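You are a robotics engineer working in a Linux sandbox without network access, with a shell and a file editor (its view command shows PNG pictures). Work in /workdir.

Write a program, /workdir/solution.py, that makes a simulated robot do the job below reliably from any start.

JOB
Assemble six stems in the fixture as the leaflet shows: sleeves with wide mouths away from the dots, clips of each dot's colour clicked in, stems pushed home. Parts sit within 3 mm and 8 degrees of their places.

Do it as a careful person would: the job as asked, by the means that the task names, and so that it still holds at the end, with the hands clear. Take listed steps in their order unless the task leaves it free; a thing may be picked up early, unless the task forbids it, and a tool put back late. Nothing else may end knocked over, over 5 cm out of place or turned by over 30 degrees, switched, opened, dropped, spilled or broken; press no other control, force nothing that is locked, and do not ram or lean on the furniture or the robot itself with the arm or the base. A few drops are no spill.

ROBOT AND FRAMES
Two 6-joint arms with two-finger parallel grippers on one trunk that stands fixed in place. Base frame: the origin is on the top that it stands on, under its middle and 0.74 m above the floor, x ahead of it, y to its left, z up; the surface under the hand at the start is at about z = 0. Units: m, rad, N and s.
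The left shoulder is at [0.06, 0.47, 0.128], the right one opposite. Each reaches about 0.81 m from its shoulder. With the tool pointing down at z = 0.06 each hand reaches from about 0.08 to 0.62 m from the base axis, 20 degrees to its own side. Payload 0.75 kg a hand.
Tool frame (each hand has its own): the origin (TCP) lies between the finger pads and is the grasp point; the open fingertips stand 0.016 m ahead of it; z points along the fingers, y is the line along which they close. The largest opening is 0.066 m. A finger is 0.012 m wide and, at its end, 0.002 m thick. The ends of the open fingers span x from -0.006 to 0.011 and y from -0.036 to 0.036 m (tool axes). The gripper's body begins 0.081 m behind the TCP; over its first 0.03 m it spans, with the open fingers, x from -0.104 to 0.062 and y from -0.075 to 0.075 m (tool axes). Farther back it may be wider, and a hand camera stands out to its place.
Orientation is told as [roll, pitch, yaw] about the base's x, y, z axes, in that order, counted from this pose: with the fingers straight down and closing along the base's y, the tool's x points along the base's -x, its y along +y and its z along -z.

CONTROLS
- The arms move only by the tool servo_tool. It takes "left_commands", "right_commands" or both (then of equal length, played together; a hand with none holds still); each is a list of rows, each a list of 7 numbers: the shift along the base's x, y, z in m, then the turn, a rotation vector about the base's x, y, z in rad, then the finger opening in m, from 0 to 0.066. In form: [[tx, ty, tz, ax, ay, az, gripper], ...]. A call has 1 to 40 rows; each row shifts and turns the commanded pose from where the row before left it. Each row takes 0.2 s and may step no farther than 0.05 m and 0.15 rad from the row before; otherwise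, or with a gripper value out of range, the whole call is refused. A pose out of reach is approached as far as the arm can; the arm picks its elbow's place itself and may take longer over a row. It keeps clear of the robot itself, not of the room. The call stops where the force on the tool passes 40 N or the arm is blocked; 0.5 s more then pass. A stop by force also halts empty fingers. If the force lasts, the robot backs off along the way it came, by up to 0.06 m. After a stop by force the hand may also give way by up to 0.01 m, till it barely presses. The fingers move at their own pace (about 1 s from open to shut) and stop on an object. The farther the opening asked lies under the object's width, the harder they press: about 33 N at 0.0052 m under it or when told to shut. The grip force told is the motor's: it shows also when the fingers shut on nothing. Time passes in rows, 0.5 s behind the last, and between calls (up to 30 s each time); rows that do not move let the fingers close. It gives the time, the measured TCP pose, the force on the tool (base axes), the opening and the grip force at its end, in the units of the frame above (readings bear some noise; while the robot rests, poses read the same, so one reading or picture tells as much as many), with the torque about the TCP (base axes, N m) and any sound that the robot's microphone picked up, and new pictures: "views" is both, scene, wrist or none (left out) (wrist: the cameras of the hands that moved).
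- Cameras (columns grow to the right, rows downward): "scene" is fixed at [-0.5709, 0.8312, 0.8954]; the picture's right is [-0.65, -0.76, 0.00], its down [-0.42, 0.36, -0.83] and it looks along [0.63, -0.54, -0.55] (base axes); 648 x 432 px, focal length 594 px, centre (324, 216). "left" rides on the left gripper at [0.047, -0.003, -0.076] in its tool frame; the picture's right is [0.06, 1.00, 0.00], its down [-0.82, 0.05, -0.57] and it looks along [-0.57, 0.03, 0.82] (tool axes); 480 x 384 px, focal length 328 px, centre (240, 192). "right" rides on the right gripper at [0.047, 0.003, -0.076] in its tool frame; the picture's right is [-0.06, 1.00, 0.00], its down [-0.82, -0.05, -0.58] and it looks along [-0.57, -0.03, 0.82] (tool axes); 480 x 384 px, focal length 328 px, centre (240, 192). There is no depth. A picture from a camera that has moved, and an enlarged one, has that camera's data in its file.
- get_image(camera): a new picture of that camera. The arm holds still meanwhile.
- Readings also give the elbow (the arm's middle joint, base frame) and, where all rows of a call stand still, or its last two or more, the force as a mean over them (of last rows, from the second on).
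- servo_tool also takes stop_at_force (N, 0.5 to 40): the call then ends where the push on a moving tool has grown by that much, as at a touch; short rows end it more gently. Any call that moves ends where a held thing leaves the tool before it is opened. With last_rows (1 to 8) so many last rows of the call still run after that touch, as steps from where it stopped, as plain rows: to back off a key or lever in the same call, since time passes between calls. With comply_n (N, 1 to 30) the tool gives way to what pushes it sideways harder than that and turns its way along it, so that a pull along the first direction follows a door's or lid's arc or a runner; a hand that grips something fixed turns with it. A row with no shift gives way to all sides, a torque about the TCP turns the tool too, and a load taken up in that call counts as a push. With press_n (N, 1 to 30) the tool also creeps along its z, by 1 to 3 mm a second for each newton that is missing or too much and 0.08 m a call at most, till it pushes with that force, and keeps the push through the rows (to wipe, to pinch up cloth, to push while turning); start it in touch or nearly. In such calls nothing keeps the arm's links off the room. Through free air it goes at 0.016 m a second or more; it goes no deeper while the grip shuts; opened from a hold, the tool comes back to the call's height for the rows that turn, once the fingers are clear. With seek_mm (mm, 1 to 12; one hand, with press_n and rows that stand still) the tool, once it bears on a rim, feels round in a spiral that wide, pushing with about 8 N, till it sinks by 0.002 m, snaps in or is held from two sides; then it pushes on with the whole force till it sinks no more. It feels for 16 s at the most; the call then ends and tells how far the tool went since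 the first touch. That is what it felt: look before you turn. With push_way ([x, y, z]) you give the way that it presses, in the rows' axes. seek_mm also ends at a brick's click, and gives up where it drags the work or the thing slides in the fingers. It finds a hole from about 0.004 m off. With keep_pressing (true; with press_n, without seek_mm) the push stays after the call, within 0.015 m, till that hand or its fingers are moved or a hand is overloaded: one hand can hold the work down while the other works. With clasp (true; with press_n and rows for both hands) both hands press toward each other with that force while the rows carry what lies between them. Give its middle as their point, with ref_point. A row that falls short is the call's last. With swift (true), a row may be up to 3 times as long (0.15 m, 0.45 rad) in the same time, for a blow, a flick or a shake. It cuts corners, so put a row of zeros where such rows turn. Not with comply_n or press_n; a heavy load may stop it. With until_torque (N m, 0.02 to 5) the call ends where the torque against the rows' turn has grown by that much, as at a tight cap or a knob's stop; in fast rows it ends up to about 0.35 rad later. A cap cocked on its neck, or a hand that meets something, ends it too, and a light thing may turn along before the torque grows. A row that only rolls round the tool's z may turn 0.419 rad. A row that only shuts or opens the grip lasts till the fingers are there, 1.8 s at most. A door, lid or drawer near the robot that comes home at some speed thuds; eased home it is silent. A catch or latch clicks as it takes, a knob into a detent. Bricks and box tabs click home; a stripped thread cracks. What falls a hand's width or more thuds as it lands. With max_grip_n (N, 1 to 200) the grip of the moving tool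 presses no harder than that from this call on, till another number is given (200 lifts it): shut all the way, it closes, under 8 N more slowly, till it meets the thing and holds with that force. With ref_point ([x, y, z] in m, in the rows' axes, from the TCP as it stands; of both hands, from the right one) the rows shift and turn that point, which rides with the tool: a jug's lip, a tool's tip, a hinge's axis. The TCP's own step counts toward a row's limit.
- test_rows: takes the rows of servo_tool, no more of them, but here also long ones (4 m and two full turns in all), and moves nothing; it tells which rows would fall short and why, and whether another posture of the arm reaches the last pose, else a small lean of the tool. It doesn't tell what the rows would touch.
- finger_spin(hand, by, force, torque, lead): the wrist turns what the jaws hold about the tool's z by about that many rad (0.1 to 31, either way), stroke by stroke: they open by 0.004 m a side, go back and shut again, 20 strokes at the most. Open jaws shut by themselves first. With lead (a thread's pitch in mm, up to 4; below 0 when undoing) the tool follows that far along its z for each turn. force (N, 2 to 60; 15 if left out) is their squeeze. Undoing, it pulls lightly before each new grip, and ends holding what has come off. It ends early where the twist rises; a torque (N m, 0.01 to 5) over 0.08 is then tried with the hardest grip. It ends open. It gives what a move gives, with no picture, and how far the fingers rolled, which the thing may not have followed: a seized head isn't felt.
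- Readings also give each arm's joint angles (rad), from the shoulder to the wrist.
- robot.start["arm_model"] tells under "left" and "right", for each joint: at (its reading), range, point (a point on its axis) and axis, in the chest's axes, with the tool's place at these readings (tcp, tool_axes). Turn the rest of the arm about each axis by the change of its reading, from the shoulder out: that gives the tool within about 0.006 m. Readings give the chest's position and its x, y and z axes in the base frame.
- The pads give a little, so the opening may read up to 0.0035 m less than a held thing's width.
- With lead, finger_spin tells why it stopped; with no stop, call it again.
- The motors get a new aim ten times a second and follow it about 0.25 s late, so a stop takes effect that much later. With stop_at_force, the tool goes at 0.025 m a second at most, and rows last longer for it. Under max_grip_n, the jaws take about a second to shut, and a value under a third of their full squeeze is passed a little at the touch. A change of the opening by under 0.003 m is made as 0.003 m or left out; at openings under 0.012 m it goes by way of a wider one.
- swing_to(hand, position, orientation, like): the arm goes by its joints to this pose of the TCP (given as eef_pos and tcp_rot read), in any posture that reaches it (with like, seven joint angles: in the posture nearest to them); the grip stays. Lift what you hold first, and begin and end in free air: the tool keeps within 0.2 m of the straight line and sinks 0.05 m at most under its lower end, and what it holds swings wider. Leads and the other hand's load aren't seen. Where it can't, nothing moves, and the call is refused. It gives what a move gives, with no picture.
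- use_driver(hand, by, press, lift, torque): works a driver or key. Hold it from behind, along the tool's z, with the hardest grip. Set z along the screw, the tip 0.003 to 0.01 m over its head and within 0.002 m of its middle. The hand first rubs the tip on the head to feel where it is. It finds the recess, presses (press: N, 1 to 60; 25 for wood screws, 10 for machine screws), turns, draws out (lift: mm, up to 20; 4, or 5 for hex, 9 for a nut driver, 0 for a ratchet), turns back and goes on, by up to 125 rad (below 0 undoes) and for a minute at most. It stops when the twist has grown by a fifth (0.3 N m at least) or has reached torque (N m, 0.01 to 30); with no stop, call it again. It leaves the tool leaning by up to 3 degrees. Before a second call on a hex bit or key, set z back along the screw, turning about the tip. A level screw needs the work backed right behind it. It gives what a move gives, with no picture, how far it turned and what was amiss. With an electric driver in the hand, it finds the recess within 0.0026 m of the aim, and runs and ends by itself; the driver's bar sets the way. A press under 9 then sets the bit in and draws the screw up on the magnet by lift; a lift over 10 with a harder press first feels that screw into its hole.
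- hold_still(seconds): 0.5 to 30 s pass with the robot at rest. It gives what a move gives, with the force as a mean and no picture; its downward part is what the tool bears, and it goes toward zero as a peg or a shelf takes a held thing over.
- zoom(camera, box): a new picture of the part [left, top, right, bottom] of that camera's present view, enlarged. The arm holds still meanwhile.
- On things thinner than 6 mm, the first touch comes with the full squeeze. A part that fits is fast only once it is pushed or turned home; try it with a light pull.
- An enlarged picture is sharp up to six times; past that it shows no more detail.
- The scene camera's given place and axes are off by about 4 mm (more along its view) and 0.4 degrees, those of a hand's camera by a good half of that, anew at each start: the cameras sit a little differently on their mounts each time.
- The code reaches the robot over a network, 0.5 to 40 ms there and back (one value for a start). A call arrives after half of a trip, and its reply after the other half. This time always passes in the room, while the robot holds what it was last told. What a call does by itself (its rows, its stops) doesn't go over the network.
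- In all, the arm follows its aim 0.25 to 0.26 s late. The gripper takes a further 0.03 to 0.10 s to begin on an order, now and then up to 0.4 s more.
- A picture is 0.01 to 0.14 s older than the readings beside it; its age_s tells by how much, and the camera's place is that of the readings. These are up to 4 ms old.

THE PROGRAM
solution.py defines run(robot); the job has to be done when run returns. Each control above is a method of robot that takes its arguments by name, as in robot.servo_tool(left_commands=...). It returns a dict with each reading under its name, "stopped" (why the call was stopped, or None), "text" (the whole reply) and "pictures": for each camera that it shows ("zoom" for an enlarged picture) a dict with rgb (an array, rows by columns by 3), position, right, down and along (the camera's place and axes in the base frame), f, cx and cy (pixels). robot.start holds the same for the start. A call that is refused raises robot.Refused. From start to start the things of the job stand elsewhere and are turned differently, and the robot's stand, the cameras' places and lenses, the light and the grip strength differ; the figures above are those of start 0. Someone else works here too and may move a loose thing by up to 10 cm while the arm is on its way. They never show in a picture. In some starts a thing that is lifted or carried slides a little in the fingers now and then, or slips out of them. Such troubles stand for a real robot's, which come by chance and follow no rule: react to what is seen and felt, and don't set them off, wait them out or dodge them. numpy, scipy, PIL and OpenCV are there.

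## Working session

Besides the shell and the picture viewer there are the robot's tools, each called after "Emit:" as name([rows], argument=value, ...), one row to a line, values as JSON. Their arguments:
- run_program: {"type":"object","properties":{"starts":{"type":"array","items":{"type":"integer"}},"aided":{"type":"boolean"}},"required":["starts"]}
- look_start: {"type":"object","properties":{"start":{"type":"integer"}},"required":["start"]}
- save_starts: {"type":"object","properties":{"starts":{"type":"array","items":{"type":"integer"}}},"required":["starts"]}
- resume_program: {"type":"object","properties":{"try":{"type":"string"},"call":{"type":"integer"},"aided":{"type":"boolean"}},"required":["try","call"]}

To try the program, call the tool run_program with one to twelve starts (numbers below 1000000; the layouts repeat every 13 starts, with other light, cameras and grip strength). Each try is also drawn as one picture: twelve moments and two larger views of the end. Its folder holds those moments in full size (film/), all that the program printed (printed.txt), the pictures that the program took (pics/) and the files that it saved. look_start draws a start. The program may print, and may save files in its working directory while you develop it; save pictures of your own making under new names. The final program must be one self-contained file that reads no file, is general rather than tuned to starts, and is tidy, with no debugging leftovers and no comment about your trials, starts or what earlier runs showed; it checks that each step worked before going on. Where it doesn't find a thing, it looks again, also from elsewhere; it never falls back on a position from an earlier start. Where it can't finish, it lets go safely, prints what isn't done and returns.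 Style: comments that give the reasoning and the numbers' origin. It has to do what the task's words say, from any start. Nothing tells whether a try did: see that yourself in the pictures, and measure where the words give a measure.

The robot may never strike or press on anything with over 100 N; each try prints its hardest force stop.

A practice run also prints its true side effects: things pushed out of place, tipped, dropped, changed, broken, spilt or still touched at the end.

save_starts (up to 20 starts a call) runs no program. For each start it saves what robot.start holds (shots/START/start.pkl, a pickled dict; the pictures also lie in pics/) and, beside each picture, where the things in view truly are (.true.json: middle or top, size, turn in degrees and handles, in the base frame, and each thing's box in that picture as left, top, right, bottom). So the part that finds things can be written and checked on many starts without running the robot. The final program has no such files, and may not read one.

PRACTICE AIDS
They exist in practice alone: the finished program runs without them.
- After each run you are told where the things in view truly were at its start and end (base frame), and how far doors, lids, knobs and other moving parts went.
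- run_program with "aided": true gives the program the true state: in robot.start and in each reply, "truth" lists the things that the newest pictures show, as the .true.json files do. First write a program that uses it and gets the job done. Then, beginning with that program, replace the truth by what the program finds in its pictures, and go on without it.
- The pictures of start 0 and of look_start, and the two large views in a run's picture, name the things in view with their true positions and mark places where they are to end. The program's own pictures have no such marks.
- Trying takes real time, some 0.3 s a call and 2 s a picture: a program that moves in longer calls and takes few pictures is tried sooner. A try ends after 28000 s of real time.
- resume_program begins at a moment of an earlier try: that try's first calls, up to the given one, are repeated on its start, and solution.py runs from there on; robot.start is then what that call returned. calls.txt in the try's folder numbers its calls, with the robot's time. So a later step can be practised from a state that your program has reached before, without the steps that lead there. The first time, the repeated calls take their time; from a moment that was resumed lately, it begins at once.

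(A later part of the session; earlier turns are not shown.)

```bash
cd /workdir; cat dev/p4_arm.py
```

```text
# ----------------------------------------------------------------------------- the arms
# The hand's frame has the tool's axes, with its origin between the fingertips.

FINGERTIPS = shift(3.8, 0, 16)
MOUNTS = {      # the cameras in the hand's frame, from the robot's description
    "left": shift(43.2, -2.76, -91.5) @ turn(*np.array([-28.1, -26.43, 83.63]) * DEG),
    "right": shift(43.2, 2.76, -91.5) @ turn(*np.array([-26.86, -28.55, 90.23]) * DEG)}
JOINTS = [0, 1, 3, 4, 5, 6]     # of the seven readings; the third is a dummy
GIRTH = np.array([94, 50, 44, 38, 32, 26])      # radii round the forearm, from the elbow's housing on
SWING = (-1.13, 1.33)           # rad; beyond these test_rows says that the arm would meet the body

GAINS = np.array([80, 230, 230, 50, 50, 26]) * 1e3   # N mm / rad; the joints' stiffness
SLACK = np.array([4, 12, 8, 1.5, 3, 4]) * 1e-3      # rad; most of each joint's dead band, the arm stretched out

# The readings are off by several degrees and millimetres. A Kalman filter learns why from
# every picture of a known thing. Its parts, with their standard deviations beforehand:
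OFFSETS, SAG, WRIST, STAND, LOCAL = slice(0, 6), slice(6, 8), slice(8, 14), slice(14, 20), slice(20, 26)
DOUBT = np.r_[np.array([1.5, 1, 1, 2.5, 2.5, 2.5]) * DEG,    # each joint's zero
              np.array([1.0, 1.0]) * DEG,                    # shoulder and elbow at full stretch
              spread(2, 2, 2, 1, 1, 1),                      # the hand on its wrist
              spread(1, 1, 2, 0.1, 0.1, 0.1),                # the arm's base in the world
              spread(0.6, 0.6, 0.8, 0.15, 0.15, 0.15)]       # the rest, which varies with posture

ENOUGH = 0.45       # a thing that is there scores 0.55 or more, a chance fit under 0.4

Sighting = namedtuple("Sighting", "pose in_camera score whole merit state doubt")


class Mishap(Exception):
    """A step did not go as planned; it may be tried again."""


def hand_pose(x=0.0, y=0.0, z=0.0, yaw=0.0, pitch=0.0, roll=0.0):
    """Fingers down, the camera looking along `yaw`; a positive pitch tips its view down."""
    return shift(x, y, z) @ turn(z=yaw) @ turn(y=pitch) @ turn(x=roll) @ pose(DOWN)


def split(step, pace):
    """A twist as rows of at most `pace` mm; none if it is next to nothing."""
    count = int(np.ceil(max(norm(step[:3]) / pace, norm(step[3:]) / 0.1) - 1e-3))
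    return [step / max(count, 1)] * count


class Arm:
    def __init__(self, robot, side):
        self.robot, self.side = robot, side
        model, chest = robot.start["arm_model"][side], np.array(robot.start["chest position"])
        self.axes = np.array([np.array(model["axis"][j]) / norm(model["axis"][j]) for j in JOINTS])
        self.pivots = (np.array(model["point"])[JOINTS] + chest) * 1000
        self.limits = np.vstack([np.add(SWING, (-0.03, 0.03)), np.array(model["range"])[JOINTS[1:]]])
        self.home_q = np.array(model["at"])[JOINTS]
        self.home = axes_pose(model["tool_axes"], (np.array(model["tcp"]) + chest) * 1000)
        self.wrist = apply(inv(self.home @ FINGERTIPS), self.pivots[4])     # in the hand's frame
        self.mount = MOUNTS[side]
        self.lens = None                    # any whole picture of this camera
        self.base = np.eye(4)               # the robot's base frame in the world
        self.state, self.doubt = np.zeros(26), np.diag(DOUBT ** 2)
        self.opening = 66.0                 # as last ordered
        self.q = self.home_q
        self.lead = np.zeros(6)             # how far each joint's aim is ahead of the joint
        self.load = None                    # the part between the fingers,
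        self.held = self.grasp = None       # its pose in the hand's frame, how it was taken,
        self.troubles = 0                   # and the mishaps since
        self.sounds = ""
        self.balked = False                 # whether the last move was cut short by the robot's body
        self.bad_poses = []                 # of the hand, where something went wrong
        self._note(robot.start)
        self.origin = self.hand             # where the last move began

    # ---- where the hand is

    def _note(self, reply):
        side = self.side
        q = np.array(reply[side + "_joint angles"])[JOINTS]
        # What the model can't explain fades over about half a radian of joint travel.
        keep = np.ones(26)
        keep[LOCAL] = np.exp(-norm(q - self.q) / 0.6)
        self.state = self.state * keep
        self.doubt = self.doubt * np.outer(keep, keep) + np.diag((1 - keep ** 2) * DOUBT ** 2)
        self.q = q
        R = Rotation.from_euler("xyz", reply[side + "_tcp_rot"]).as_matrix() @ DOWN
        # The pose is read more finely than the joints, so the difference is carried along.
        self.finer = gap(self._chain(q)[0], pose(R, np.array(reply[side + "_eef_pos"]) * 1000))
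        self.width = reply[side + "_gripper_width"] * 1000
        self.force = self.base[:3, :3] @ reply[side + "_force"]

    def _chain(self, q):
        """The tool's pose in the base frame for these joint angles, and its Jacobian."""
        R, p, axes, pivots = np.eye(3), np.zeros(3), [], []
        for axis, pivot, angle in zip(self.axes, self.pivots, q - self.home_q):
            axes.append(R @ axis)
            pivots.append(R @ pivot + p)
            R = R @ cv2.Rodrigues(axis * angle)[0]
            p = pivots[-1] - R @ pivot
        tool = pose(R, p) @ self.home
        return tool, np.vstack([np.cross(axes, tool[:3, 3] - pivots).T, np.transpose(axes)])

    def _true(self, q, state):
        """The hand's pose in the world when the joints read q."""
        bent = q + state[OFFSETS]
        bent[1:3] -= state[SAG] * self._chain(q)[1][2, 1:3] / 600      # by the weight's lever
        tool = nudge(self._chain(bent)[0], self.finer)
        return nudge(untwist(state[STAND]) @ self.base @ tool @ FINGERTIPS @ untwist(state[WRIST]), state[LOCAL])

    @property
    def hand(self):
        return self._true(self.q, self.state)

    @property
    def camera(self):
        return self.hand @ self.mount

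    def forearm(self, q):
        """Points along it in the world, from the elbow (60 mm ahead of the shoulder and 300 mm
        above it when that joint reads 0) to the wrist."""
        swing = pose(None, self.pivots[1]) @ turn(z=q[0] * self.axes[0, 2])
        elbow = apply(swing @ turn(y=q[1]), (60, 0, 300))
        wrist = apply(self._chain(q)[0] @ FINGERTIPS, self.wrist)
        return apply(self.base, np.linspace(elbow, wrist, len(GIRTH)))

    def cramped(self, q):
        """Whether the controls would stop short of this posture. They keep the roots of the
        fingers about 105 mm from the front of the arm's own turret."""
        turret = apply(shift(*self.pivots[0, :2]) @ turn(z=q[0] * self.axes[0, 2]), (39, 0, 76))
        roots = apply(self._chain(q)[0] @ FINGERTIPS, [(-4, -39, -75), (-4, 39, -75)])
        return np.linalg.norm(roots - turret, axis=1).min() < 108

    def anchor(self, base, loose):
        """Move the world's origin: the robot's base frame lies at this pose in it, this surely."""
        self.base = base
        self.doubt[STAND, STAND] += np.diag(loose ** 2)

    def joints_for(self, hand, q=None):
        """The joint readings that put the hand at this pose, or None. The search starts at q,
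        or else with the elbow up and the wrist's last joint in mid range."""
        if q is None:
            here = apply(inv(self.base) @ hand, self.wrist) - self.pivots[1]
            q = np.array([np.arctan2(here[1], here[0]) * self.axes[0, 2], 0.3, 1.5, 0, 1.35, 0])
            if not SWING[0] - 0.15 < q[0] < SWING[1] + 0.15:
                return None
            q[5] = twist(inv(self._true(q, self.state)) @ hand)[5] * np.sign(self.axes[5] @ self.home[:3, 2])
        for _ in range(25):
            error = gap(inv(self.base) @ self._true(q, self.state) @ inv(FINGERTIPS), inv(self.base) @ hand @ inv(FINGERTIPS))
            if norm(error[:3]) < 0.03 and norm(error[3:]) < 2e-4:
                q = np.r_[q[:5], np.angle(np.exp(1j * q[5]))]
                return q if (q > self.limits[:, 0]).all() and (q < self.limits[:, 1]).all() else None
            step = np.linalg.solve(self._chain(q + self.state[OFFSETS])[1], error)
            q = q + step / max(1, np.abs(step).max() / 0.4)
            if q[2] < 0.1:      # the elbow is straight: out of reach
                return None
        return None

    # ---- looking

    def picture(self, point=None):
        """The camera's whole view, or enlarged about a point as if that were 100 mm away."""
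        if point is None:
            picture = Picture(self.robot.get_image(camera=self.side)["pictures"][self.side])
        else:
            point = apply(inv(self.camera), point)
            half = self.lens.size / 2 / np.clip(point[2] / 100, 1.1, 5)
            middle = np.clip(self.lens.project(point), half, self.lens.size - half)
            box = [int(round(edge)) for edge in (*(middle - half), *(middle + half))]
            picture = Picture(self.robot.zoom(camera=self.side, box=box)["pictures"]["zoom"])
        for polygon in finger_shadows(self.width):
            picture.cover(apply(inv(self.mount), polygon))
        return picture

    def find_mount(self):
        """The camera sits a little differently each time; the open fingers show how."""
        picture = self.lens = Picture(self.robot.get_image(camera=self.side)["pictures"][self.side])
        match = Match(picture, finger_shape(self.width), inv(MOUNTS[self.side]),
                      np.diag(spread(2.5, 2, 3, 0.3, 0.3, 0.3) ** 2))
        if match.score > 0.6:
            self.mount = inv(match.pose)
        return match.score > 0.6

    def sight(self, picture, shape, guess, loose, blockers=(), rest=np.eye(4)):
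        """Match a thing near the guess (a pose in the world; `loose` is its spread), from
        which it stands off by `rest`. The difference is shared between the thing and the
        filter, by how unsure each is."""
        def seen(x):
            return inv(self._true(self.q, self.state + x[:26]) @ self.mount) @ guess @ untwist(x[26:]) @ rest
        expected = seen(np.zeros(32))
        slopes = np.array([twist(inv(expected) @ seen(d)) for d in np.eye(32) * 1e-4]).T / 1e-4
        doubt = block_diag(self.doubt, np.diag(loose ** 2))
        joint = slopes @ doubt @ slopes.T + np.diag(spread(0.1, 0.1, 0.1, 0.03, 0.03, 0.03) ** 2)
        view = inv(self.camera)
        match = Match(picture, shape, expected, joint, [(s, view @ T) for s, T in blockers])
        gain, x = doubt @ slopes.T @ np.linalg.inv(joint), np.zeros(32)
        for _ in range(3):
            x = gain @ (twist(inv(seen(x)) @ match.pose) + slopes @ x)
        shrink = match.information @ np.linalg.inv(np.eye(6) + joint @ match.information)
        return Sighting(guess @ untwist(x[26:]) @ rest, match.pose, match.score * (match.seen >= 25), match.whole,
                        max(match.merit, 0), self.state + x[:26], (doubt - doubt @ slopes.T @ shrink @ slopes @ doubt)[:26, :26])

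    def believe(self, sighting):
        """The thing's pose in the world, or None. If it is there, the filter learns from it."""
        if sighting.score < ENOUGH:
            return None
        self.state, self.doubt = sighting.state, sighting.doubt
        self.base, self.state[STAND] = untwist(self.state[STAND]) @ self.base, 0
        return sighting.pose

    def locate(self, picture, shape, guesses, loose, blockers=()):
        return self.believe(max((self.sight(picture, shape, guess, loose, blockers) for guess in guesses), key=lambda s: s.merit))

    def locate_held(self, picture, shape, guess, loose, slides):
        """The same for a thing between the fingers; poses are in the hand's frame. It pivots about
        the pads. It is taken to have slid down or tipped `slides` times as far if that fits clearly better."""
        lever = np.eye(6)
        lever[:3, 3:] = np.cross(inv(guess)[:3, 3] * (1, 0, 0), np.eye(3)).T
        matches = {s: Match(picture, shape, inv(self.mount) @ guess, lever @ np.diag((loose * (1, 1, s, 1, s, 1)) ** 2) @ lever.T)
                   for s in {1, slides}}
        match = matches[slides if matches[slides].merit > 1.1 * matches[1].merit else 1]
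        return self.mount @ match.pose if match.score >= ENOUGH - 0.05 and match.seen >= 20 else None

    def follow_tip(self, picture):
        """A stem may have tipped in the fingers, which shows at its far end alone. So raise its
        model about the pads until the top of the tip leaves the stem's colour, which at this
        grazing angle pales to that of wood."""
        pads = shift(inv(self.held)[0, 3])
        for pitch in np.arange(15, -20, -0.2) * DEG:
            held = self.held @ pads @ turn(y=pitch) @ inv(pads)
            top = apply(inv(self.mount) @ held, [(106.5, y, 4.3) for y in (-2, 0, 2)])
            if picture.share("orange", top) + picture.share("wood", top) == 0:
                return held
        return self.held

    def lifted(self, place, rise):
        """This pose moved along the camera's line of sight until it lies so much higher."""
        ray = self.camera[:3, 3] - place[:3, 3]
        return shift(*ray * rise / ray[2]) @ place

    def aimed(self, hand, point):
        """This pose slid sideways until the point shows just short of the fingertips, in the
        part of the picture that the fingers leave free (5 to 25 degrees off the hand's z)."""
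        eye, ray = apply(hand, self.mount[:3, 3]), hand[:3, :3] @ (-np.tan(17 * DEG), 0, 1)
        return shift(*(point - eye - ray * (point[2] - eye[2]) / ray[2])) @ hand

    # ---- moving

    def along(self, start, goal):
        """Hand poses and joints about every 40 mm or 0.25 rad of the way that `go` takes."""
        q0, q1 = self.joints_for(start), self.joints_for(goal)
        if q0 is None or q1 is None:
            yield goal, None
            return
        count, q = int(max(norm(gap(start, goal)[:3]) / 40, np.abs(q1 - q0).max() / 0.25)) + 1, q0
        for t in np.arange(1, count + 1) / count:
            hand = pose(self._true(q0 + t * (q1 - q0), self.state)[:3, :3], start[:3, 3] + t * gap(start, goal)[:3])
            q = self.joints_for(hand, q)
            yield hand, q

    def _steps(self, q0, q1, pace):
        """A straight line for the tool, turned as the joints would turn it, so that the
        wrist goes round the way that it can. `pace` is in mm a row."""
        first, last = self._chain(q0)[0], self._chain(q1)[0]
        count = int(max(norm(last[:3, 3] - first[:3, 3]) / pace, np.abs(q1 - q0).max() / 0.2)) + 1
        while True:
            path = [pose(self._chain(q0 + t * (q1 - q0))[0][:3, :3], first[:3, 3] + t * (last[:3, 3] - first[:3, 3]))
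                    for t in np.linspace(0, 1, count + 1)]
            steps = np.array([gap(a, b) for a, b in zip(path, path[1:])])
            if np.linalg.norm(steps[:, 3:], axis=1).max() < 0.14:       # the controls allow 0.15
                return steps
            count += 1 + count // 10

    def _send(self, steps, **options):
        """Play these steps. What the joints don't follow of them is kept in mind as lead."""
        rows = [[*map(float, step[:3] / 1000), *map(float, step[3:]), self.opening / 1000] for step in steps]
        self.lead = self.lead + np.linalg.solve(self._chain(self.q)[1], sum(steps, np.zeros(6)))
        for i in range(0, len(rows), 40):
            before = self.q
            reply = self.robot.servo_tool(**{self.side + "_commands": rows[i:i + 40]}, views="none", **options)
            self._note(reply)
            self.sounds += str(reply.get("heard") or "")
            self.lead -= self.q - before
            self.balked = "out of reach" in reply["text"]
            if self.balked:
                self.lead = np.clip(self.lead, -SLACK, SLACK)
            if reply["stopped"]:
                self.lead = np.zeros(6)
                self.check_grip()
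                raise Mishap(f"the {self.side} arm was stopped")

    def go(self, hand, pace=45.0, touching=False):
        """Move by the difference between where the hand is and this pose. A joint that turns
        back first gets its dead band on top, or the hand would swerve by several mm. In free
        air, what is then still missing is put down to gravity; in touch it is strain, which
        the next move takes off again."""
        before, self.origin = self.q, self.hand
        q = self.joints_for(hand, before if norm(gap(self.hand, hand)[3:]) < 0.5 else None)
        if q is None:
            raise Mishap(f"the {self.side} arm can't reach")
        steps = self._steps(before, q, pace)
        first, last = self._chain(before)[1], self._chain(q)[1]
        going, ending = (np.linalg.solve(J, step) * len(steps) for J, step in ((first, steps[0]), (last, steps[-1])))
        # Friction grows with the weight's lever: 220 mm from the shoulder it is two thirds of that at 470 mm.
        slack = SLACK * min(1, 1 / 3 + abs(last[2, 1]) / 700)
        early = np.where(np.abs(going) > 0.002, np.sign(going) * slack, np.clip(self.lead, -slack, slack))
        late = np.where(np.abs(ending) > 0.02, np.sign(ending) * slack, early)
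        # The arm trails its rows and a picture may be 0.14 s old, so still rows let it come to rest.
        still = np.zeros((1 + (pace > 20), 6))
        self._send([*split(first @ (early - self.lead), 25), *steps, *split(last @ (late - early), 25), *still])
        self.lead = q + late - self.q
        if self.balked or not (touching or self.resting):
            self.lead = np.where(np.abs(self.q - before) > 0.005, late, np.clip(self.lead, -slack, slack))
        if norm(gap(self.hand, hand)[:3]) > (5 if self.balked and pace < 20 else 30):
            raise Mishap(f"the {self.side} arm did not get there")

    def relax(self):
        """Take off all strain, lest the hand spring aside when the fingers open."""
        self._send(split(self._chain(self.q)[1] @ -self.lead, 25))

    def sink(self, hand, pace=4.0, touching=False):
        """A short, nearly vertical move. The wrist takes out the level error by tilting the hand
        a fraction of a degree, so that the big joints with their wide dead bands need not turn back."""
        now, upright = apply(self.hand, self.wrist), apply(hand, self.wrist)
        tilt = np.cross(upright - hand[:3, 3], (now - upright) * (1, 1, 0)) / norm(self.wrist) ** 2
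        self.go(nudge(hand, np.r_[0, 0, 0, tilt * min(1, 1.2 * DEG / (norm(tilt) + 1e-9))]), pace, touching)

    def settle(self, hand, within, tries=4):
        """Soft joints with friction stop a millimetre or so off, so go again until the hand is
        close enough. `within` holds the tolerances across the table and in height. False if
        it comes to rest on something instead."""
        for _ in range(tries):
            error = gap(self.hand, hand)
            if self.resting or (norm(error[:2]) < within[0] and abs(error[2]) < within[1]):
                break
            # A height that is good enough is left alone.
            self.sink(shift(z=-error[2] * (abs(error[2]) < within[1])) @ hand, 8)
        free = not self.resting
        if not free:
            self.relax()
        return free

    def feel(self, way, distance, step=3.0):
        """Advance in steps until the hand touches, and take the last push back. Friction alone
        makes for up to 3 mm of lag or 4 N, but only a touch makes for both, once a first step
        has taken up the joints' dead bands."""
        self.go(shift(*way * 2) @ self.hand, 8)
        start, force, ordered = self.hand[:3, 3], self.force, 0.0
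        while ordered < distance:
            self._send([np.r_[self.base[:3, :3].T @ way * step, 0, 0, 0]])
            ordered += step
            lag = ordered - (self.hand[:3, 3] - start) @ way
            if lag + (force - self.force) @ way / 2 > 5:
                return self._send([np.r_[self.base[:3, :3].T @ way * -lag, 0, 0, 0]])

    def lean(self, force):
        """Push with this much more force, until the next `go`. The arm is five times softer
        sideways than outwards, so each joint is wound up by its own share of the load."""
        J = self._chain(self.q)[1]
        force = self.base[:3, :3].T @ force
        lever = (self._chain(self.q)[0] @ FINGERTIPS)[:3, 3] - self._chain(self.q)[0][:3, 3]
        self._send(split(J @ (J.T @ np.r_[force, np.cross(lever, force)] / GAINS), 8))

    def grip(self, opening, squeeze=200):
        """Open or shut. A row that only changes the grip lasts until the fingers are there."""
        self.opening = float(opening)
        self._send(np.zeros((1, 6)), max_grip_n=squeeze)

    def take(self, part, held, grasp):
        self.load, self.held, self.grasp, self.troubles = part, held, grasp, 0

    @property
    def holding(self):
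        return self.width > 4       # half of the thinnest part

    @property
    def resting(self):
        return self.force[2] > 8    # in free air, friction reads as 6 N upwards at most

    def check_grip(self):
        if self.load and not self.holding:
            raise Mishap(f"the {self.load.kind.name} has slipped out")
```

```bash
cd /workdir; cat dev/p5_plan.py
```

```text
# ----------------------------------------------------------------------------- planning

CRUISE = 90.0       # fingertips in transit: 30 mm over the filled fixture, for load and sag
OWN_SIDE = 590.0    # the table's half width; a wall or other furniture stands beyond
FAR_SIDE = 320.0    # the other arm waits beyond this

# The outside of the hand is a cross: the fingers' rail, a bracket ahead and the camera behind.
BODY = np.array([(x, y, z) for x in (-30, 25) for y in (-75, -38, 0, 38, 75) for z in (-90, -115)]
                + [(x, y, z) for x, z in ((-108, -105), (-108, -150), (-70, -105), (58, -97)) for y in (-24, 24)]
                + [(x, y, z) for x in (-30, 30) for y in (-35, 35) for z in (-180, -235)], float)


class Kind(namedtuple("Kind", "name shape length width rests opening gripped depth spots ends pitches spare_spots slants")):
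    """The size is that of a part's patch of colour, `rests` are the poses in which it can lie on
    a floor (upright first), `gripped` is what the fingers read on it. They take it at one of the
    `spots` along it, their lowest corner `depth` under its axis, at one of the `pitches`. Just
    to move it, any of the `spare_spots` and `slants` (roll and skew, either way) will do."""

    def fits(self, width):
        return abs(width - self.gripped) < 2


# The hand's pose is in the part's `frame`. Only a square grasp serves for fitting.
Grasp = namedtuple("Grasp", "cost hand opening square")
NO_GRASP = Grasp(np.inf, None, None, False)


def rests(*poses):
    return [shift(z=height) @ turn(z=yaw * DEG) @ turn(roll * DEG, pitch * DEG) for height, roll, pitch, yaw in poses]


# A sleeve is taken between its lugs. It can also lie on a lug, or on its pocket.
SLEEVE = Kind("sleeve", sleeve_shape(), 96, 20,
              rests((SLEEVE_AXIS, 0, 0, 0), (SLEEVE_AXIS, 180, 0, 0),
                    *((z, s * roll, 0, 0) for z, roll in ((13.2, 42), (17, 90), (13.2, 138)) for s in (-1, 1))),
              42, 28.1, 6.0, (1.6,), (0, 180), (0, -8, 8, -16, 16, -23, 23, -30, 30), (1.6, -34, 41),
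              ((0, 0), (10, 0), (18, 0), (36, 0), (45, 0), (0, 25), (10, 25)))
# A clip is taken as low as the pocket's rails allow. It can lie on any of its sides.
CLIPS = {colour: Kind(colour + " clip", clip_shape(colour), 16, 10,
                      rests((CLIP_MIDDLE, 0, 0, 0), (4, 180, 0, 0), (5.4, 90, 0, 0), (5.4, -90, 0, 0),
                            (8.5, 0, -90, 0), (8.5, 0, 90, 0)),
                      24, 10.3, 2.0, (0,), (0, 180), SLEEVE.pitches, (0,), ((0, 0), (10, 0), (20, 0), (0, 90)))
         for colour in ("red", "green", "blue")}
# A stem is taken behind its middle, leaning back, so that the camera sees the tip ahead.
STEM = Kind("stem", stem_shape(), 210, 7, rests((STEM_AXIS, 0, 0, 0)),
            26, 8.0, 4.0, (-50, -30, -12), (0,), (-12, -18, -9, -6, -24), (-12, -55, 35, 85), ((0, 0), (10, 0), (20, 0)))

# The normals of the flats that the pads line up with: every 45 degrees round a part, and its ends.
FLATS = np.array([(0, np.cos(a), np.sin(a)) for a in np.arange(8) * 45 * DEG] + [(1, 0, 0), (-1, 0, 0)])


class Part:
    """A part rests on a level floor at this height, or, if that is None, is perched anyhow."""

    def __init__(self, kind, place, floor=None, score=1.0):
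        self.kind, self.floor, self.score = kind, floor, score
        self.handled, self.looks = False, 0
        self.put(place)

    def put(self, place):
        self.rest = max(self.kind.rests, key=lambda rest: round(rest[2, :3] @ place[2, :3], 6))
        self.ground = level(place @ inv(self.rest), self.floor)
        self.pose = place if self.floor is None else self.ground @ self.rest
        # Grasps are planned in a level frame at its middle, but follow a long perched part's slant.
        self.frame = pose(self.ground[:3, :3], self.pose[:3, 3])
        if self.floor is None and not self.small and place[2, 2] > np.cos(35 * DEG):
            self.rest, self.frame, self.ground = self.kind.rests[0], place, place @ inv(self.kind.rests[0])

    @property
    def upright(self):
        return self.rest is self.kind.rests[0]

    @property
    def shape(self):
        return ROD if self.kind is STEM and self.floor is None else self.kind.shape

    @property
    def small(self):
        return self.kind.length < 30

    @property
    def block(self):
        half = np.array([self.kind.length / 2 + 3, 0.7 * self.kind.width, 0.65 * self.kind.width])
        return self.pose, -half, half


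def fingers(opening):
    """Points on the outside of the fingers, in the hand's frame."""
    outline = ((-5, 1.8, 0), (5, 1.8, 0), (-9, 4, -12), (7, 7, -12), (10, 13, -25), (14, 21, -44), (-23, 5, -50))
    return np.array([(x, s * (opening / 2 + y), z) for x, y, z in outline for s in (-1, 1)])


def clearance(points, blocks):
    """How far each point is from the nearest of these blocks: (pose, low corner, high corner)."""
    gaps = [np.full(len(points), np.inf)]
    for place, low, high in blocks:
        p = apply(inv(place), points)
        gaps.append(np.maximum(low - p, p - high).max(1))
    return np.min(gaps, 0)


def raised(hand, z):
    """The hand drawn back along its fingers up to this height."""
    return hand @ shift(z=max(z - hand[2, 3], 0) / hand[2, 2])


def grasp_pose(spot, end, pitch, depth, roll=0):
    """The hand in the part's frame. The fingertips are 10 mm wide, so a corner dips with
    pitch; they are set so that the slanting pads stay centred on the spot."""
    slant = np.sin(pitch * DEG)
    return (shift(spot) @ turn(x=roll * DEG) @ turn(z=end * DEG)
            @ hand_pose(-(2 + 1.5 * depth) * slant, 0, 5 * abs(slant) - depth, 0, pitch * DEG))


def pinched(held):
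    """Where a part ends up in the hand's frame once the pads have closed on it."""
    flat = FLATS[np.argmax(FLATS @ held[1, :3])]
    axis = np.cross(flat, held[1, :3])
    spot = shift(inv(held)[0, 3])
    held = held @ spot @ turn(*axis * np.arcsin(norm(axis)) / (norm(axis) + 1e-9))
    return shift(y=-held[1, 3]) @ held @ inv(spot)


def landing(kind, held):
    """The most upright rest in which a part held like this can be laid down with level
    jaws (off slanting ones it rolls), and with the hand's body off the table."""
    def merit(rest):
        hand = rest @ inv(held)
        return rest[2, 2] - 10 * max(abs(hand[2, 1]) - 0.3, 0) - max(10 - apply(hand, BODY)[:, 2].min(), 0) / 5
    return max(kind.rests, key=merit)


def makeshifts(kind):
    """Grasps that will do to move a part: anywhere along it, slanting, or shallow."""
    grasps = []
    slants = {(a * roll, b * skew) for roll, skew in kind.slants for a, b in product((-1, 1), repeat=2)}
    for spot, end, pitch, (roll, skew), loss in product(kind.spare_spots, (0, 180), (0, -15, 15, -30, 28, -45),
                                                        sorted(slants), (0, 0.1, 0.2, 0.3, 0.37)):
        # Slanting pads lever a clip about more readily than a long part.
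        cost = abs(spot) / 25 + abs(pitch) / 12 + abs(roll) / (3 if kind.length < 30 else 6) + abs(skew) / 8 + 20 * loss
        # Rolled, the lower finger is in the way of going deep, the more so the wider they open.
        grasps.append(Grasp(cost, grasp_pose(spot, end + skew, pitch, kind.depth - loss * kind.width, roll),
                            (kind.gripped + 8 if roll else kind.opening) + min(abs(skew) / 3, 9), False))
    return grasps


def lug_grasps(part):
    """Far behind an arm's swing a sleeve is reached only with the hand nearly level, and then no
    finger gets under it. But the pair of lugs on its near side can be pinched lengthwise."""
    lugs = apply(inv(part.frame) @ part.pose, [(19.25, side * 14.5, 0) for side in (-1, 1)])
    return [Grasp(2 - pitch / 8 + abs(skew) / 3, hand_pose(x, y, z - 2, (skew - np.sign(y) * 90) * DEG, pitch * DEG), 24, False)
            for (x, y, z), pitch, skew in product(lugs, (-42, -48, -54, -58), (0, -12, 12))
            if part.kind is SLEEVE and abs(y) > 9 and z > -1]


def rightings(part):
    """Grasps after which a tumbled part can be laid down more upright than it is."""
    if part.small:
        # The hand's body lets it pitch from -52 to 38 degrees: just a quarter turn. The
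        # clip's closed sides are a better hold than its ends.
        hands = [turn(z=end * DEG) @ hand_pose(pitch=pitch * DEG) @ shift(z=-1.2)
                 for end in range(0, 360, 90) for pitch in (-52, 38)]
        grasps = [Grasp(2 * abs(hand[:3, 1] @ part.rest[:3, 0]), hand, 28, False) for hand in hands]
    else:
        # From 33 degrees the pads turn a sleeve on to its next flat.
        grasps = [Grasp(abs(pitch) / 12, grasp_pose(1.6, end, pitch, 2, roll), 36, False)
                  for end in (0, 180) for pitch in (0, -15, 15) for roll in (-33, 33)]
    return [grasp for grasp in grasps
            if landing(part.kind, pinched(inv(part.frame @ grasp.hand) @ part.pose))[2, 2] > part.rest[2, 2] + 0.1]


class Planner:
    """Chooses grasps, viewpoints and routes that the arms can reach without touching anything."""

    def __init__(self, arms):
        self.arms = arms
        # Upright cylinders in the base frame (centre, radius, top): the mast, which leans back,
        # and the arms' feet, with the margin that the controls keep round them, and turrets.
        self.columns = [((x, 0), radius, top)
                        for x, radius, top in ((-10, 50, 65), (-10, 34, 135), (-25, 30, 250), (-70, 50, 2000))]
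        self.columns += [(arm.pivots[0, :2], radius, top) for arm in arms for radius, top in ((116, 76), (55, 170))]
        self.room = []                      # blocks: the leaflet and the wall
        self.bench, self.rack = [], []      # the fixture and the clips' rack, where the fingers work
        self.loose = []                     # parts seen lying about

    def distances(self, arm, points, bench=True):
        """How far each of these points in the world is from the nearest fixed thing."""
        p, outwards = apply(inv(arm.base), points), points[:, 1] * np.sign(arm.pivots[0, 1])
        blocks = self.room + (self.bench + self.rack if bench else [])
        gaps = [OWN_SIDE - outwards, FAR_SIDE + outwards, clearance(points, blocks)]
        gaps += [np.maximum(np.hypot(*(p[:, :2] - centre).T) - radius, p[:, 2] - top) for centre, radius, top in self.columns]
        return np.min(gaps, 0)

    def neighbours(self, part):
        return self.bench + self.rack + [other.block for other in self.loose if other is not part]

    def strain(self, arm, hand, q, load=(), working=False):
        """A cost for one pose: 0 if easy, growing near obstacles and the ends of the joints'
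        ranges, infinite if unsafe. `load` holds points of a carried part in the hand's frame."""
        if q is None or not SWING[0] < q[0] < SWING[1] or not 0.5 < q[2] < 2.8 or abs(q[5]) > 2.93 or arm.cramped(q):
            return np.inf
        body, tips = apply(hand, BODY), apply(hand, np.vstack([fingers(44), *load]))
        room = min(self.distances(arm, body).min(), body[:, 2].min() - 4,
                   clearance(body, [part.block for part in self.loose]).min(),
                   self.distances(arm, tips, not working).min(),
                   (self.distances(arm, arm.forearm(q)) - GIRTH).min())
        if room < 6:
            return np.inf
        return (max(0, 25 - room) / 5 + 60 * max(0, q[0] - SWING[1] + 0.06) + 35 * max(0, 1.0 - q[2]) ** 2
                + 5 * max(0, abs(q[5]) - 2.6))

    def cost(self, arm, hands, working=True):
        """The worst strain among these poses. What has failed before had better be done otherwise."""
        worst = 0.0
        for hand in hands:
            failures = sum(near(hand, bad, spread(40, 40, 100, 5, 5, 15)) for bad in arm.bad_poses)
            worst = max(worst, self.strain(arm, hand, arm.joints_for(hand), working=working) + 3 * failures)
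            if worst == np.inf:
                break
        return worst

    def easiest(self, arm, hands):
        """The first of these poses that is easy, else the least hard."""
        return min(hands, key=lambda hand: max(self.cost(arm, [hand]), 3))

    def above(self, arm, hand):
        """Where the approach to this pose begins. That is at cruising height, but lower
        where the arm would be at full stretch or would lean back against the wall."""
        heights = [z for z in (55, 72, CRUISE) if z > hand[2, 3] + 28] or [max(hand[2, 3], CRUISE)]
        costs = [self.cost(arm, [raised(hand, z)], False) + (CRUISE - z) / 12 for z in heights]
        return raised(hand, heights[np.argmin(costs)])

    def way_out(self, arm):
        """Above the hand; an arm at full stretch has to draw in a little to get there."""
        over = self.above(arm, arm.hand)
        inward = (apply(arm.base, arm.pivots[0]) - over[:3, 3]) * (1, 1, 0)
        return over if arm.joints_for(over) is not None else shift(*inward / 20) @ over

    def approach(self, arm, hand):
        """The cost of coming down to this pose."""
        if self.cost(arm, [hand]) == np.inf:
            return np.inf
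        over = self.above(arm, hand)
        return self.cost(arm, [hand, over]) + (CRUISE - over[2, 3]) / 12

    def holds(self, kind, places):
        """For each arm, the square grasps with which it can hold a part at all these places and
        see its front end (25 of the 30 degrees in view), each with what it costs more than its best."""
        holds = {}
        for arm in self.arms:
            grasps = []
            for spot, end, pitch in product(kind.spots, kind.ends, kind.pitches):
                hand = grasp_pose(spot, end, pitch, kind.depth)
                tip = apply(inv(hand @ arm.mount), (kind.length / 2 * np.cos(end * DEG), 0, 0))
                if tip[1] < tip[2] * np.tan(25 * DEG):
                    cost = (abs(pitch - kind.pitches[0]) + abs(spot - kind.spots[0])) / 8
                    grasps.append(Grasp(cost + self.cost(arm, [place @ hand for place in places]), hand, kind.opening, True))
            least = min(grasp.cost for grasp in grasps)
            holds[arm] = [grasp._replace(cost=grasp.cost - least) for grasp in grasps if grasp.cost < np.inf]
        return holds

    def grasp(self, part, grasps, limit=np.inf):
        """The best of these grasps (listed by arm) for a part as it lies, and its arm."""
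        best, chosen = NO_GRASP, None
        for grasp, arm in sorted(((grasp, arm) for arm in grasps for grasp in grasps[arm]), key=lambda pair: pair[0].cost):
            if grasp.cost >= min(best.cost, limit):
                break
            hand = part.frame @ grasp.hand
            if part.floor is None:
                # A perched part has to be taken anyhow, but if possible not where the fingers would shut on a post.
                jaws = np.vstack([fingers(opening) for opening in np.linspace(part.kind.gripped, grasp.opening, 5)])
                cost = grasp.cost + 10 * (clearance(apply(hand, jaws), [(np.eye(4), *box) for box in FIXTURE.boxes]).min() < 0)
            else:
                # The fingers come down wide open, so that the camera sees past them, until 30 mm short.
                stages = (grasp.opening, 0), (grasp.opening, 12), (66, 30)
                tips = apply(hand, np.vstack([fingers(opening) - (0, 0, back) for opening, back in stages]))
                free = tips[:, 2].min() > part.floor - 1 and clearance(tips, self.neighbours(part)).min() > 1.8
                cost = grasp.cost if free else np.inf
            if cost < min(best.cost, limit):
                cost += self.approach(arm, hand)
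            if cost < min(best.cost, limit):
                best, chosen = grasp._replace(cost=cost), arm
        return best, chosen

    def useful_grasp(self, part, holds, limit):
        """One of the holds for an upright part, else a grasp that rights it."""
        if part.upright and part.shape is not ROD:
            return self.grasp(part, holds, limit)
        return self.grasp(part, dict.fromkeys(self.arms, rightings(part) if part.floor is not None else []), limit + 3)

    def handy_spot(self, arm, holds):
        """The arm's load as it would lie in the nearest free place where it can be put down and
        (unless `holds` is None) taken up again with ease. None if there is none."""
        kind = arm.load.kind
        rest = landing(kind, arm.held)
        here = level(arm.hand @ arm.held @ inv(rest), 0)
        outline = list(product(np.linspace(-0.55, 0.55, 12) * kind.length, (-kind.width, 0, kind.width), [0]))
        moves = product(range(-420, 421, 35), range(-420, 421, 35), range(-150, 181, 30))
        for x, y, yaw in sorted(moves, key=lambda move: np.hypot(move[0], move[1]) + abs(move[2])):
            part = Part(kind, shift(x, y) @ here @ turn(z=yaw * DEG) @ rest, 0)
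            points, hand = apply(part.frame, outline), part.pose @ inv(arm.held)
            if (min(self.distances(arm, points).min(), clearance(points, self.neighbours(part)).min()) > 20
                    and clearance(apply(hand, fingers(kind.opening)), self.neighbours(part)).min() > 5
                    and apply(inv(arm.base), points)[:, 0].min() > 0 and self.approach(arm, hand) < 6
                    and (holds is None or self.useful_grasp(part, holds, 3)[1])):
                return part
        return None

    def viewpoint(self, arm, point, distance, yaws=range(0, 360, 30)):
        """A hand pose from which the camera looks at this point, as steeply as may be, or None."""
        best = (np.inf, None)
        for pitch in (15, 0, -15):
            for yaw in yaws:
                hand = hand_pose(0, 0, 0, yaw * DEG, pitch * DEG)
                hand = shift(*(point - apply(hand @ arm.mount, (0, 0, distance)))) @ hand
                q = arm.joints_for(hand)
                cost = self.strain(arm, hand, q)
                if cost < np.inf:
                    best = min(best, (cost + (15 - pitch) / 10 + norm(q - arm.q) / 2, hand), key=lambda item: item[0])
        return best[1]

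    def route(self, arm, goal):
        """Hand poses that lead to a goal in free air: up if need be, then straight across if
        that is free, else by way of one pose in the open in front of the arm's base."""
        load = []
        if arm.load:
            kind = arm.load.kind
            ends = product(np.linspace(-0.53, 0.53, 7) * kind.length, (-0.7 * kind.width, 0.7 * kind.width), [-0.6 * kind.width])
            load = [apply(arm.held, list(ends))]
        start = arm.hand
        if start[2, 3] < 50 or self.strain(arm, start, arm.q, load) == np.inf:
            start = self.way_out(arm)

        def berth(hand):
            return clearance(apply(hand, np.vstack([BODY, fingers(66), *load])), self.room).min()

        def free(a, b, margin, leeway=0):
            return all(q is not None and (self.strain(arm, hand, q, load) < np.inf and berth(hand) > margin
                                          or norm(gap(hand, goal)[:3]) < 1 or norm(gap(hand, a)[:3]) < leeway)
                       for hand, q in arm.along(a, b))

        inward = -np.sign(arm.pivots[0, 1])
        vias = [arm.base @ shift(*arm.pivots[0, :2]) @ turn(z=inward * swing * DEG) @ hand_pose(radius, 0, z, yaw * DEG)
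                for swing, radius, z, yaw in product((15, 35, 55, 70), (260, 340, 420), (CRUISE, 180), range(-150, 151, 50))]
        vias.sort(key=lambda via: sum(norm(d[:3]) + 60 * norm(d[3:]) for d in (gap(start, via), gap(via, goal))))
        # The leaflet slides at a touch and a stem may droop, so it gets a wide berth where it can.
        # Out of a tight spot the first 100 mm can't be free, but they lead towards the open.
        for margin, leeway in ((min(35, berth(start), berth(goal)) - 5, 0), (0, 0), (0, 100)):
            if free(start, goal, margin):
                return [start, goal]
            for via in vias:
                if (self.strain(arm, via, arm.joints_for(via), load) < np.inf
                        and free(start, via, margin, leeway) and free(via, goal, margin)):
                    return [start, via, goal]
        raise Mishap(f"the {arm.side} arm finds no free way")
```

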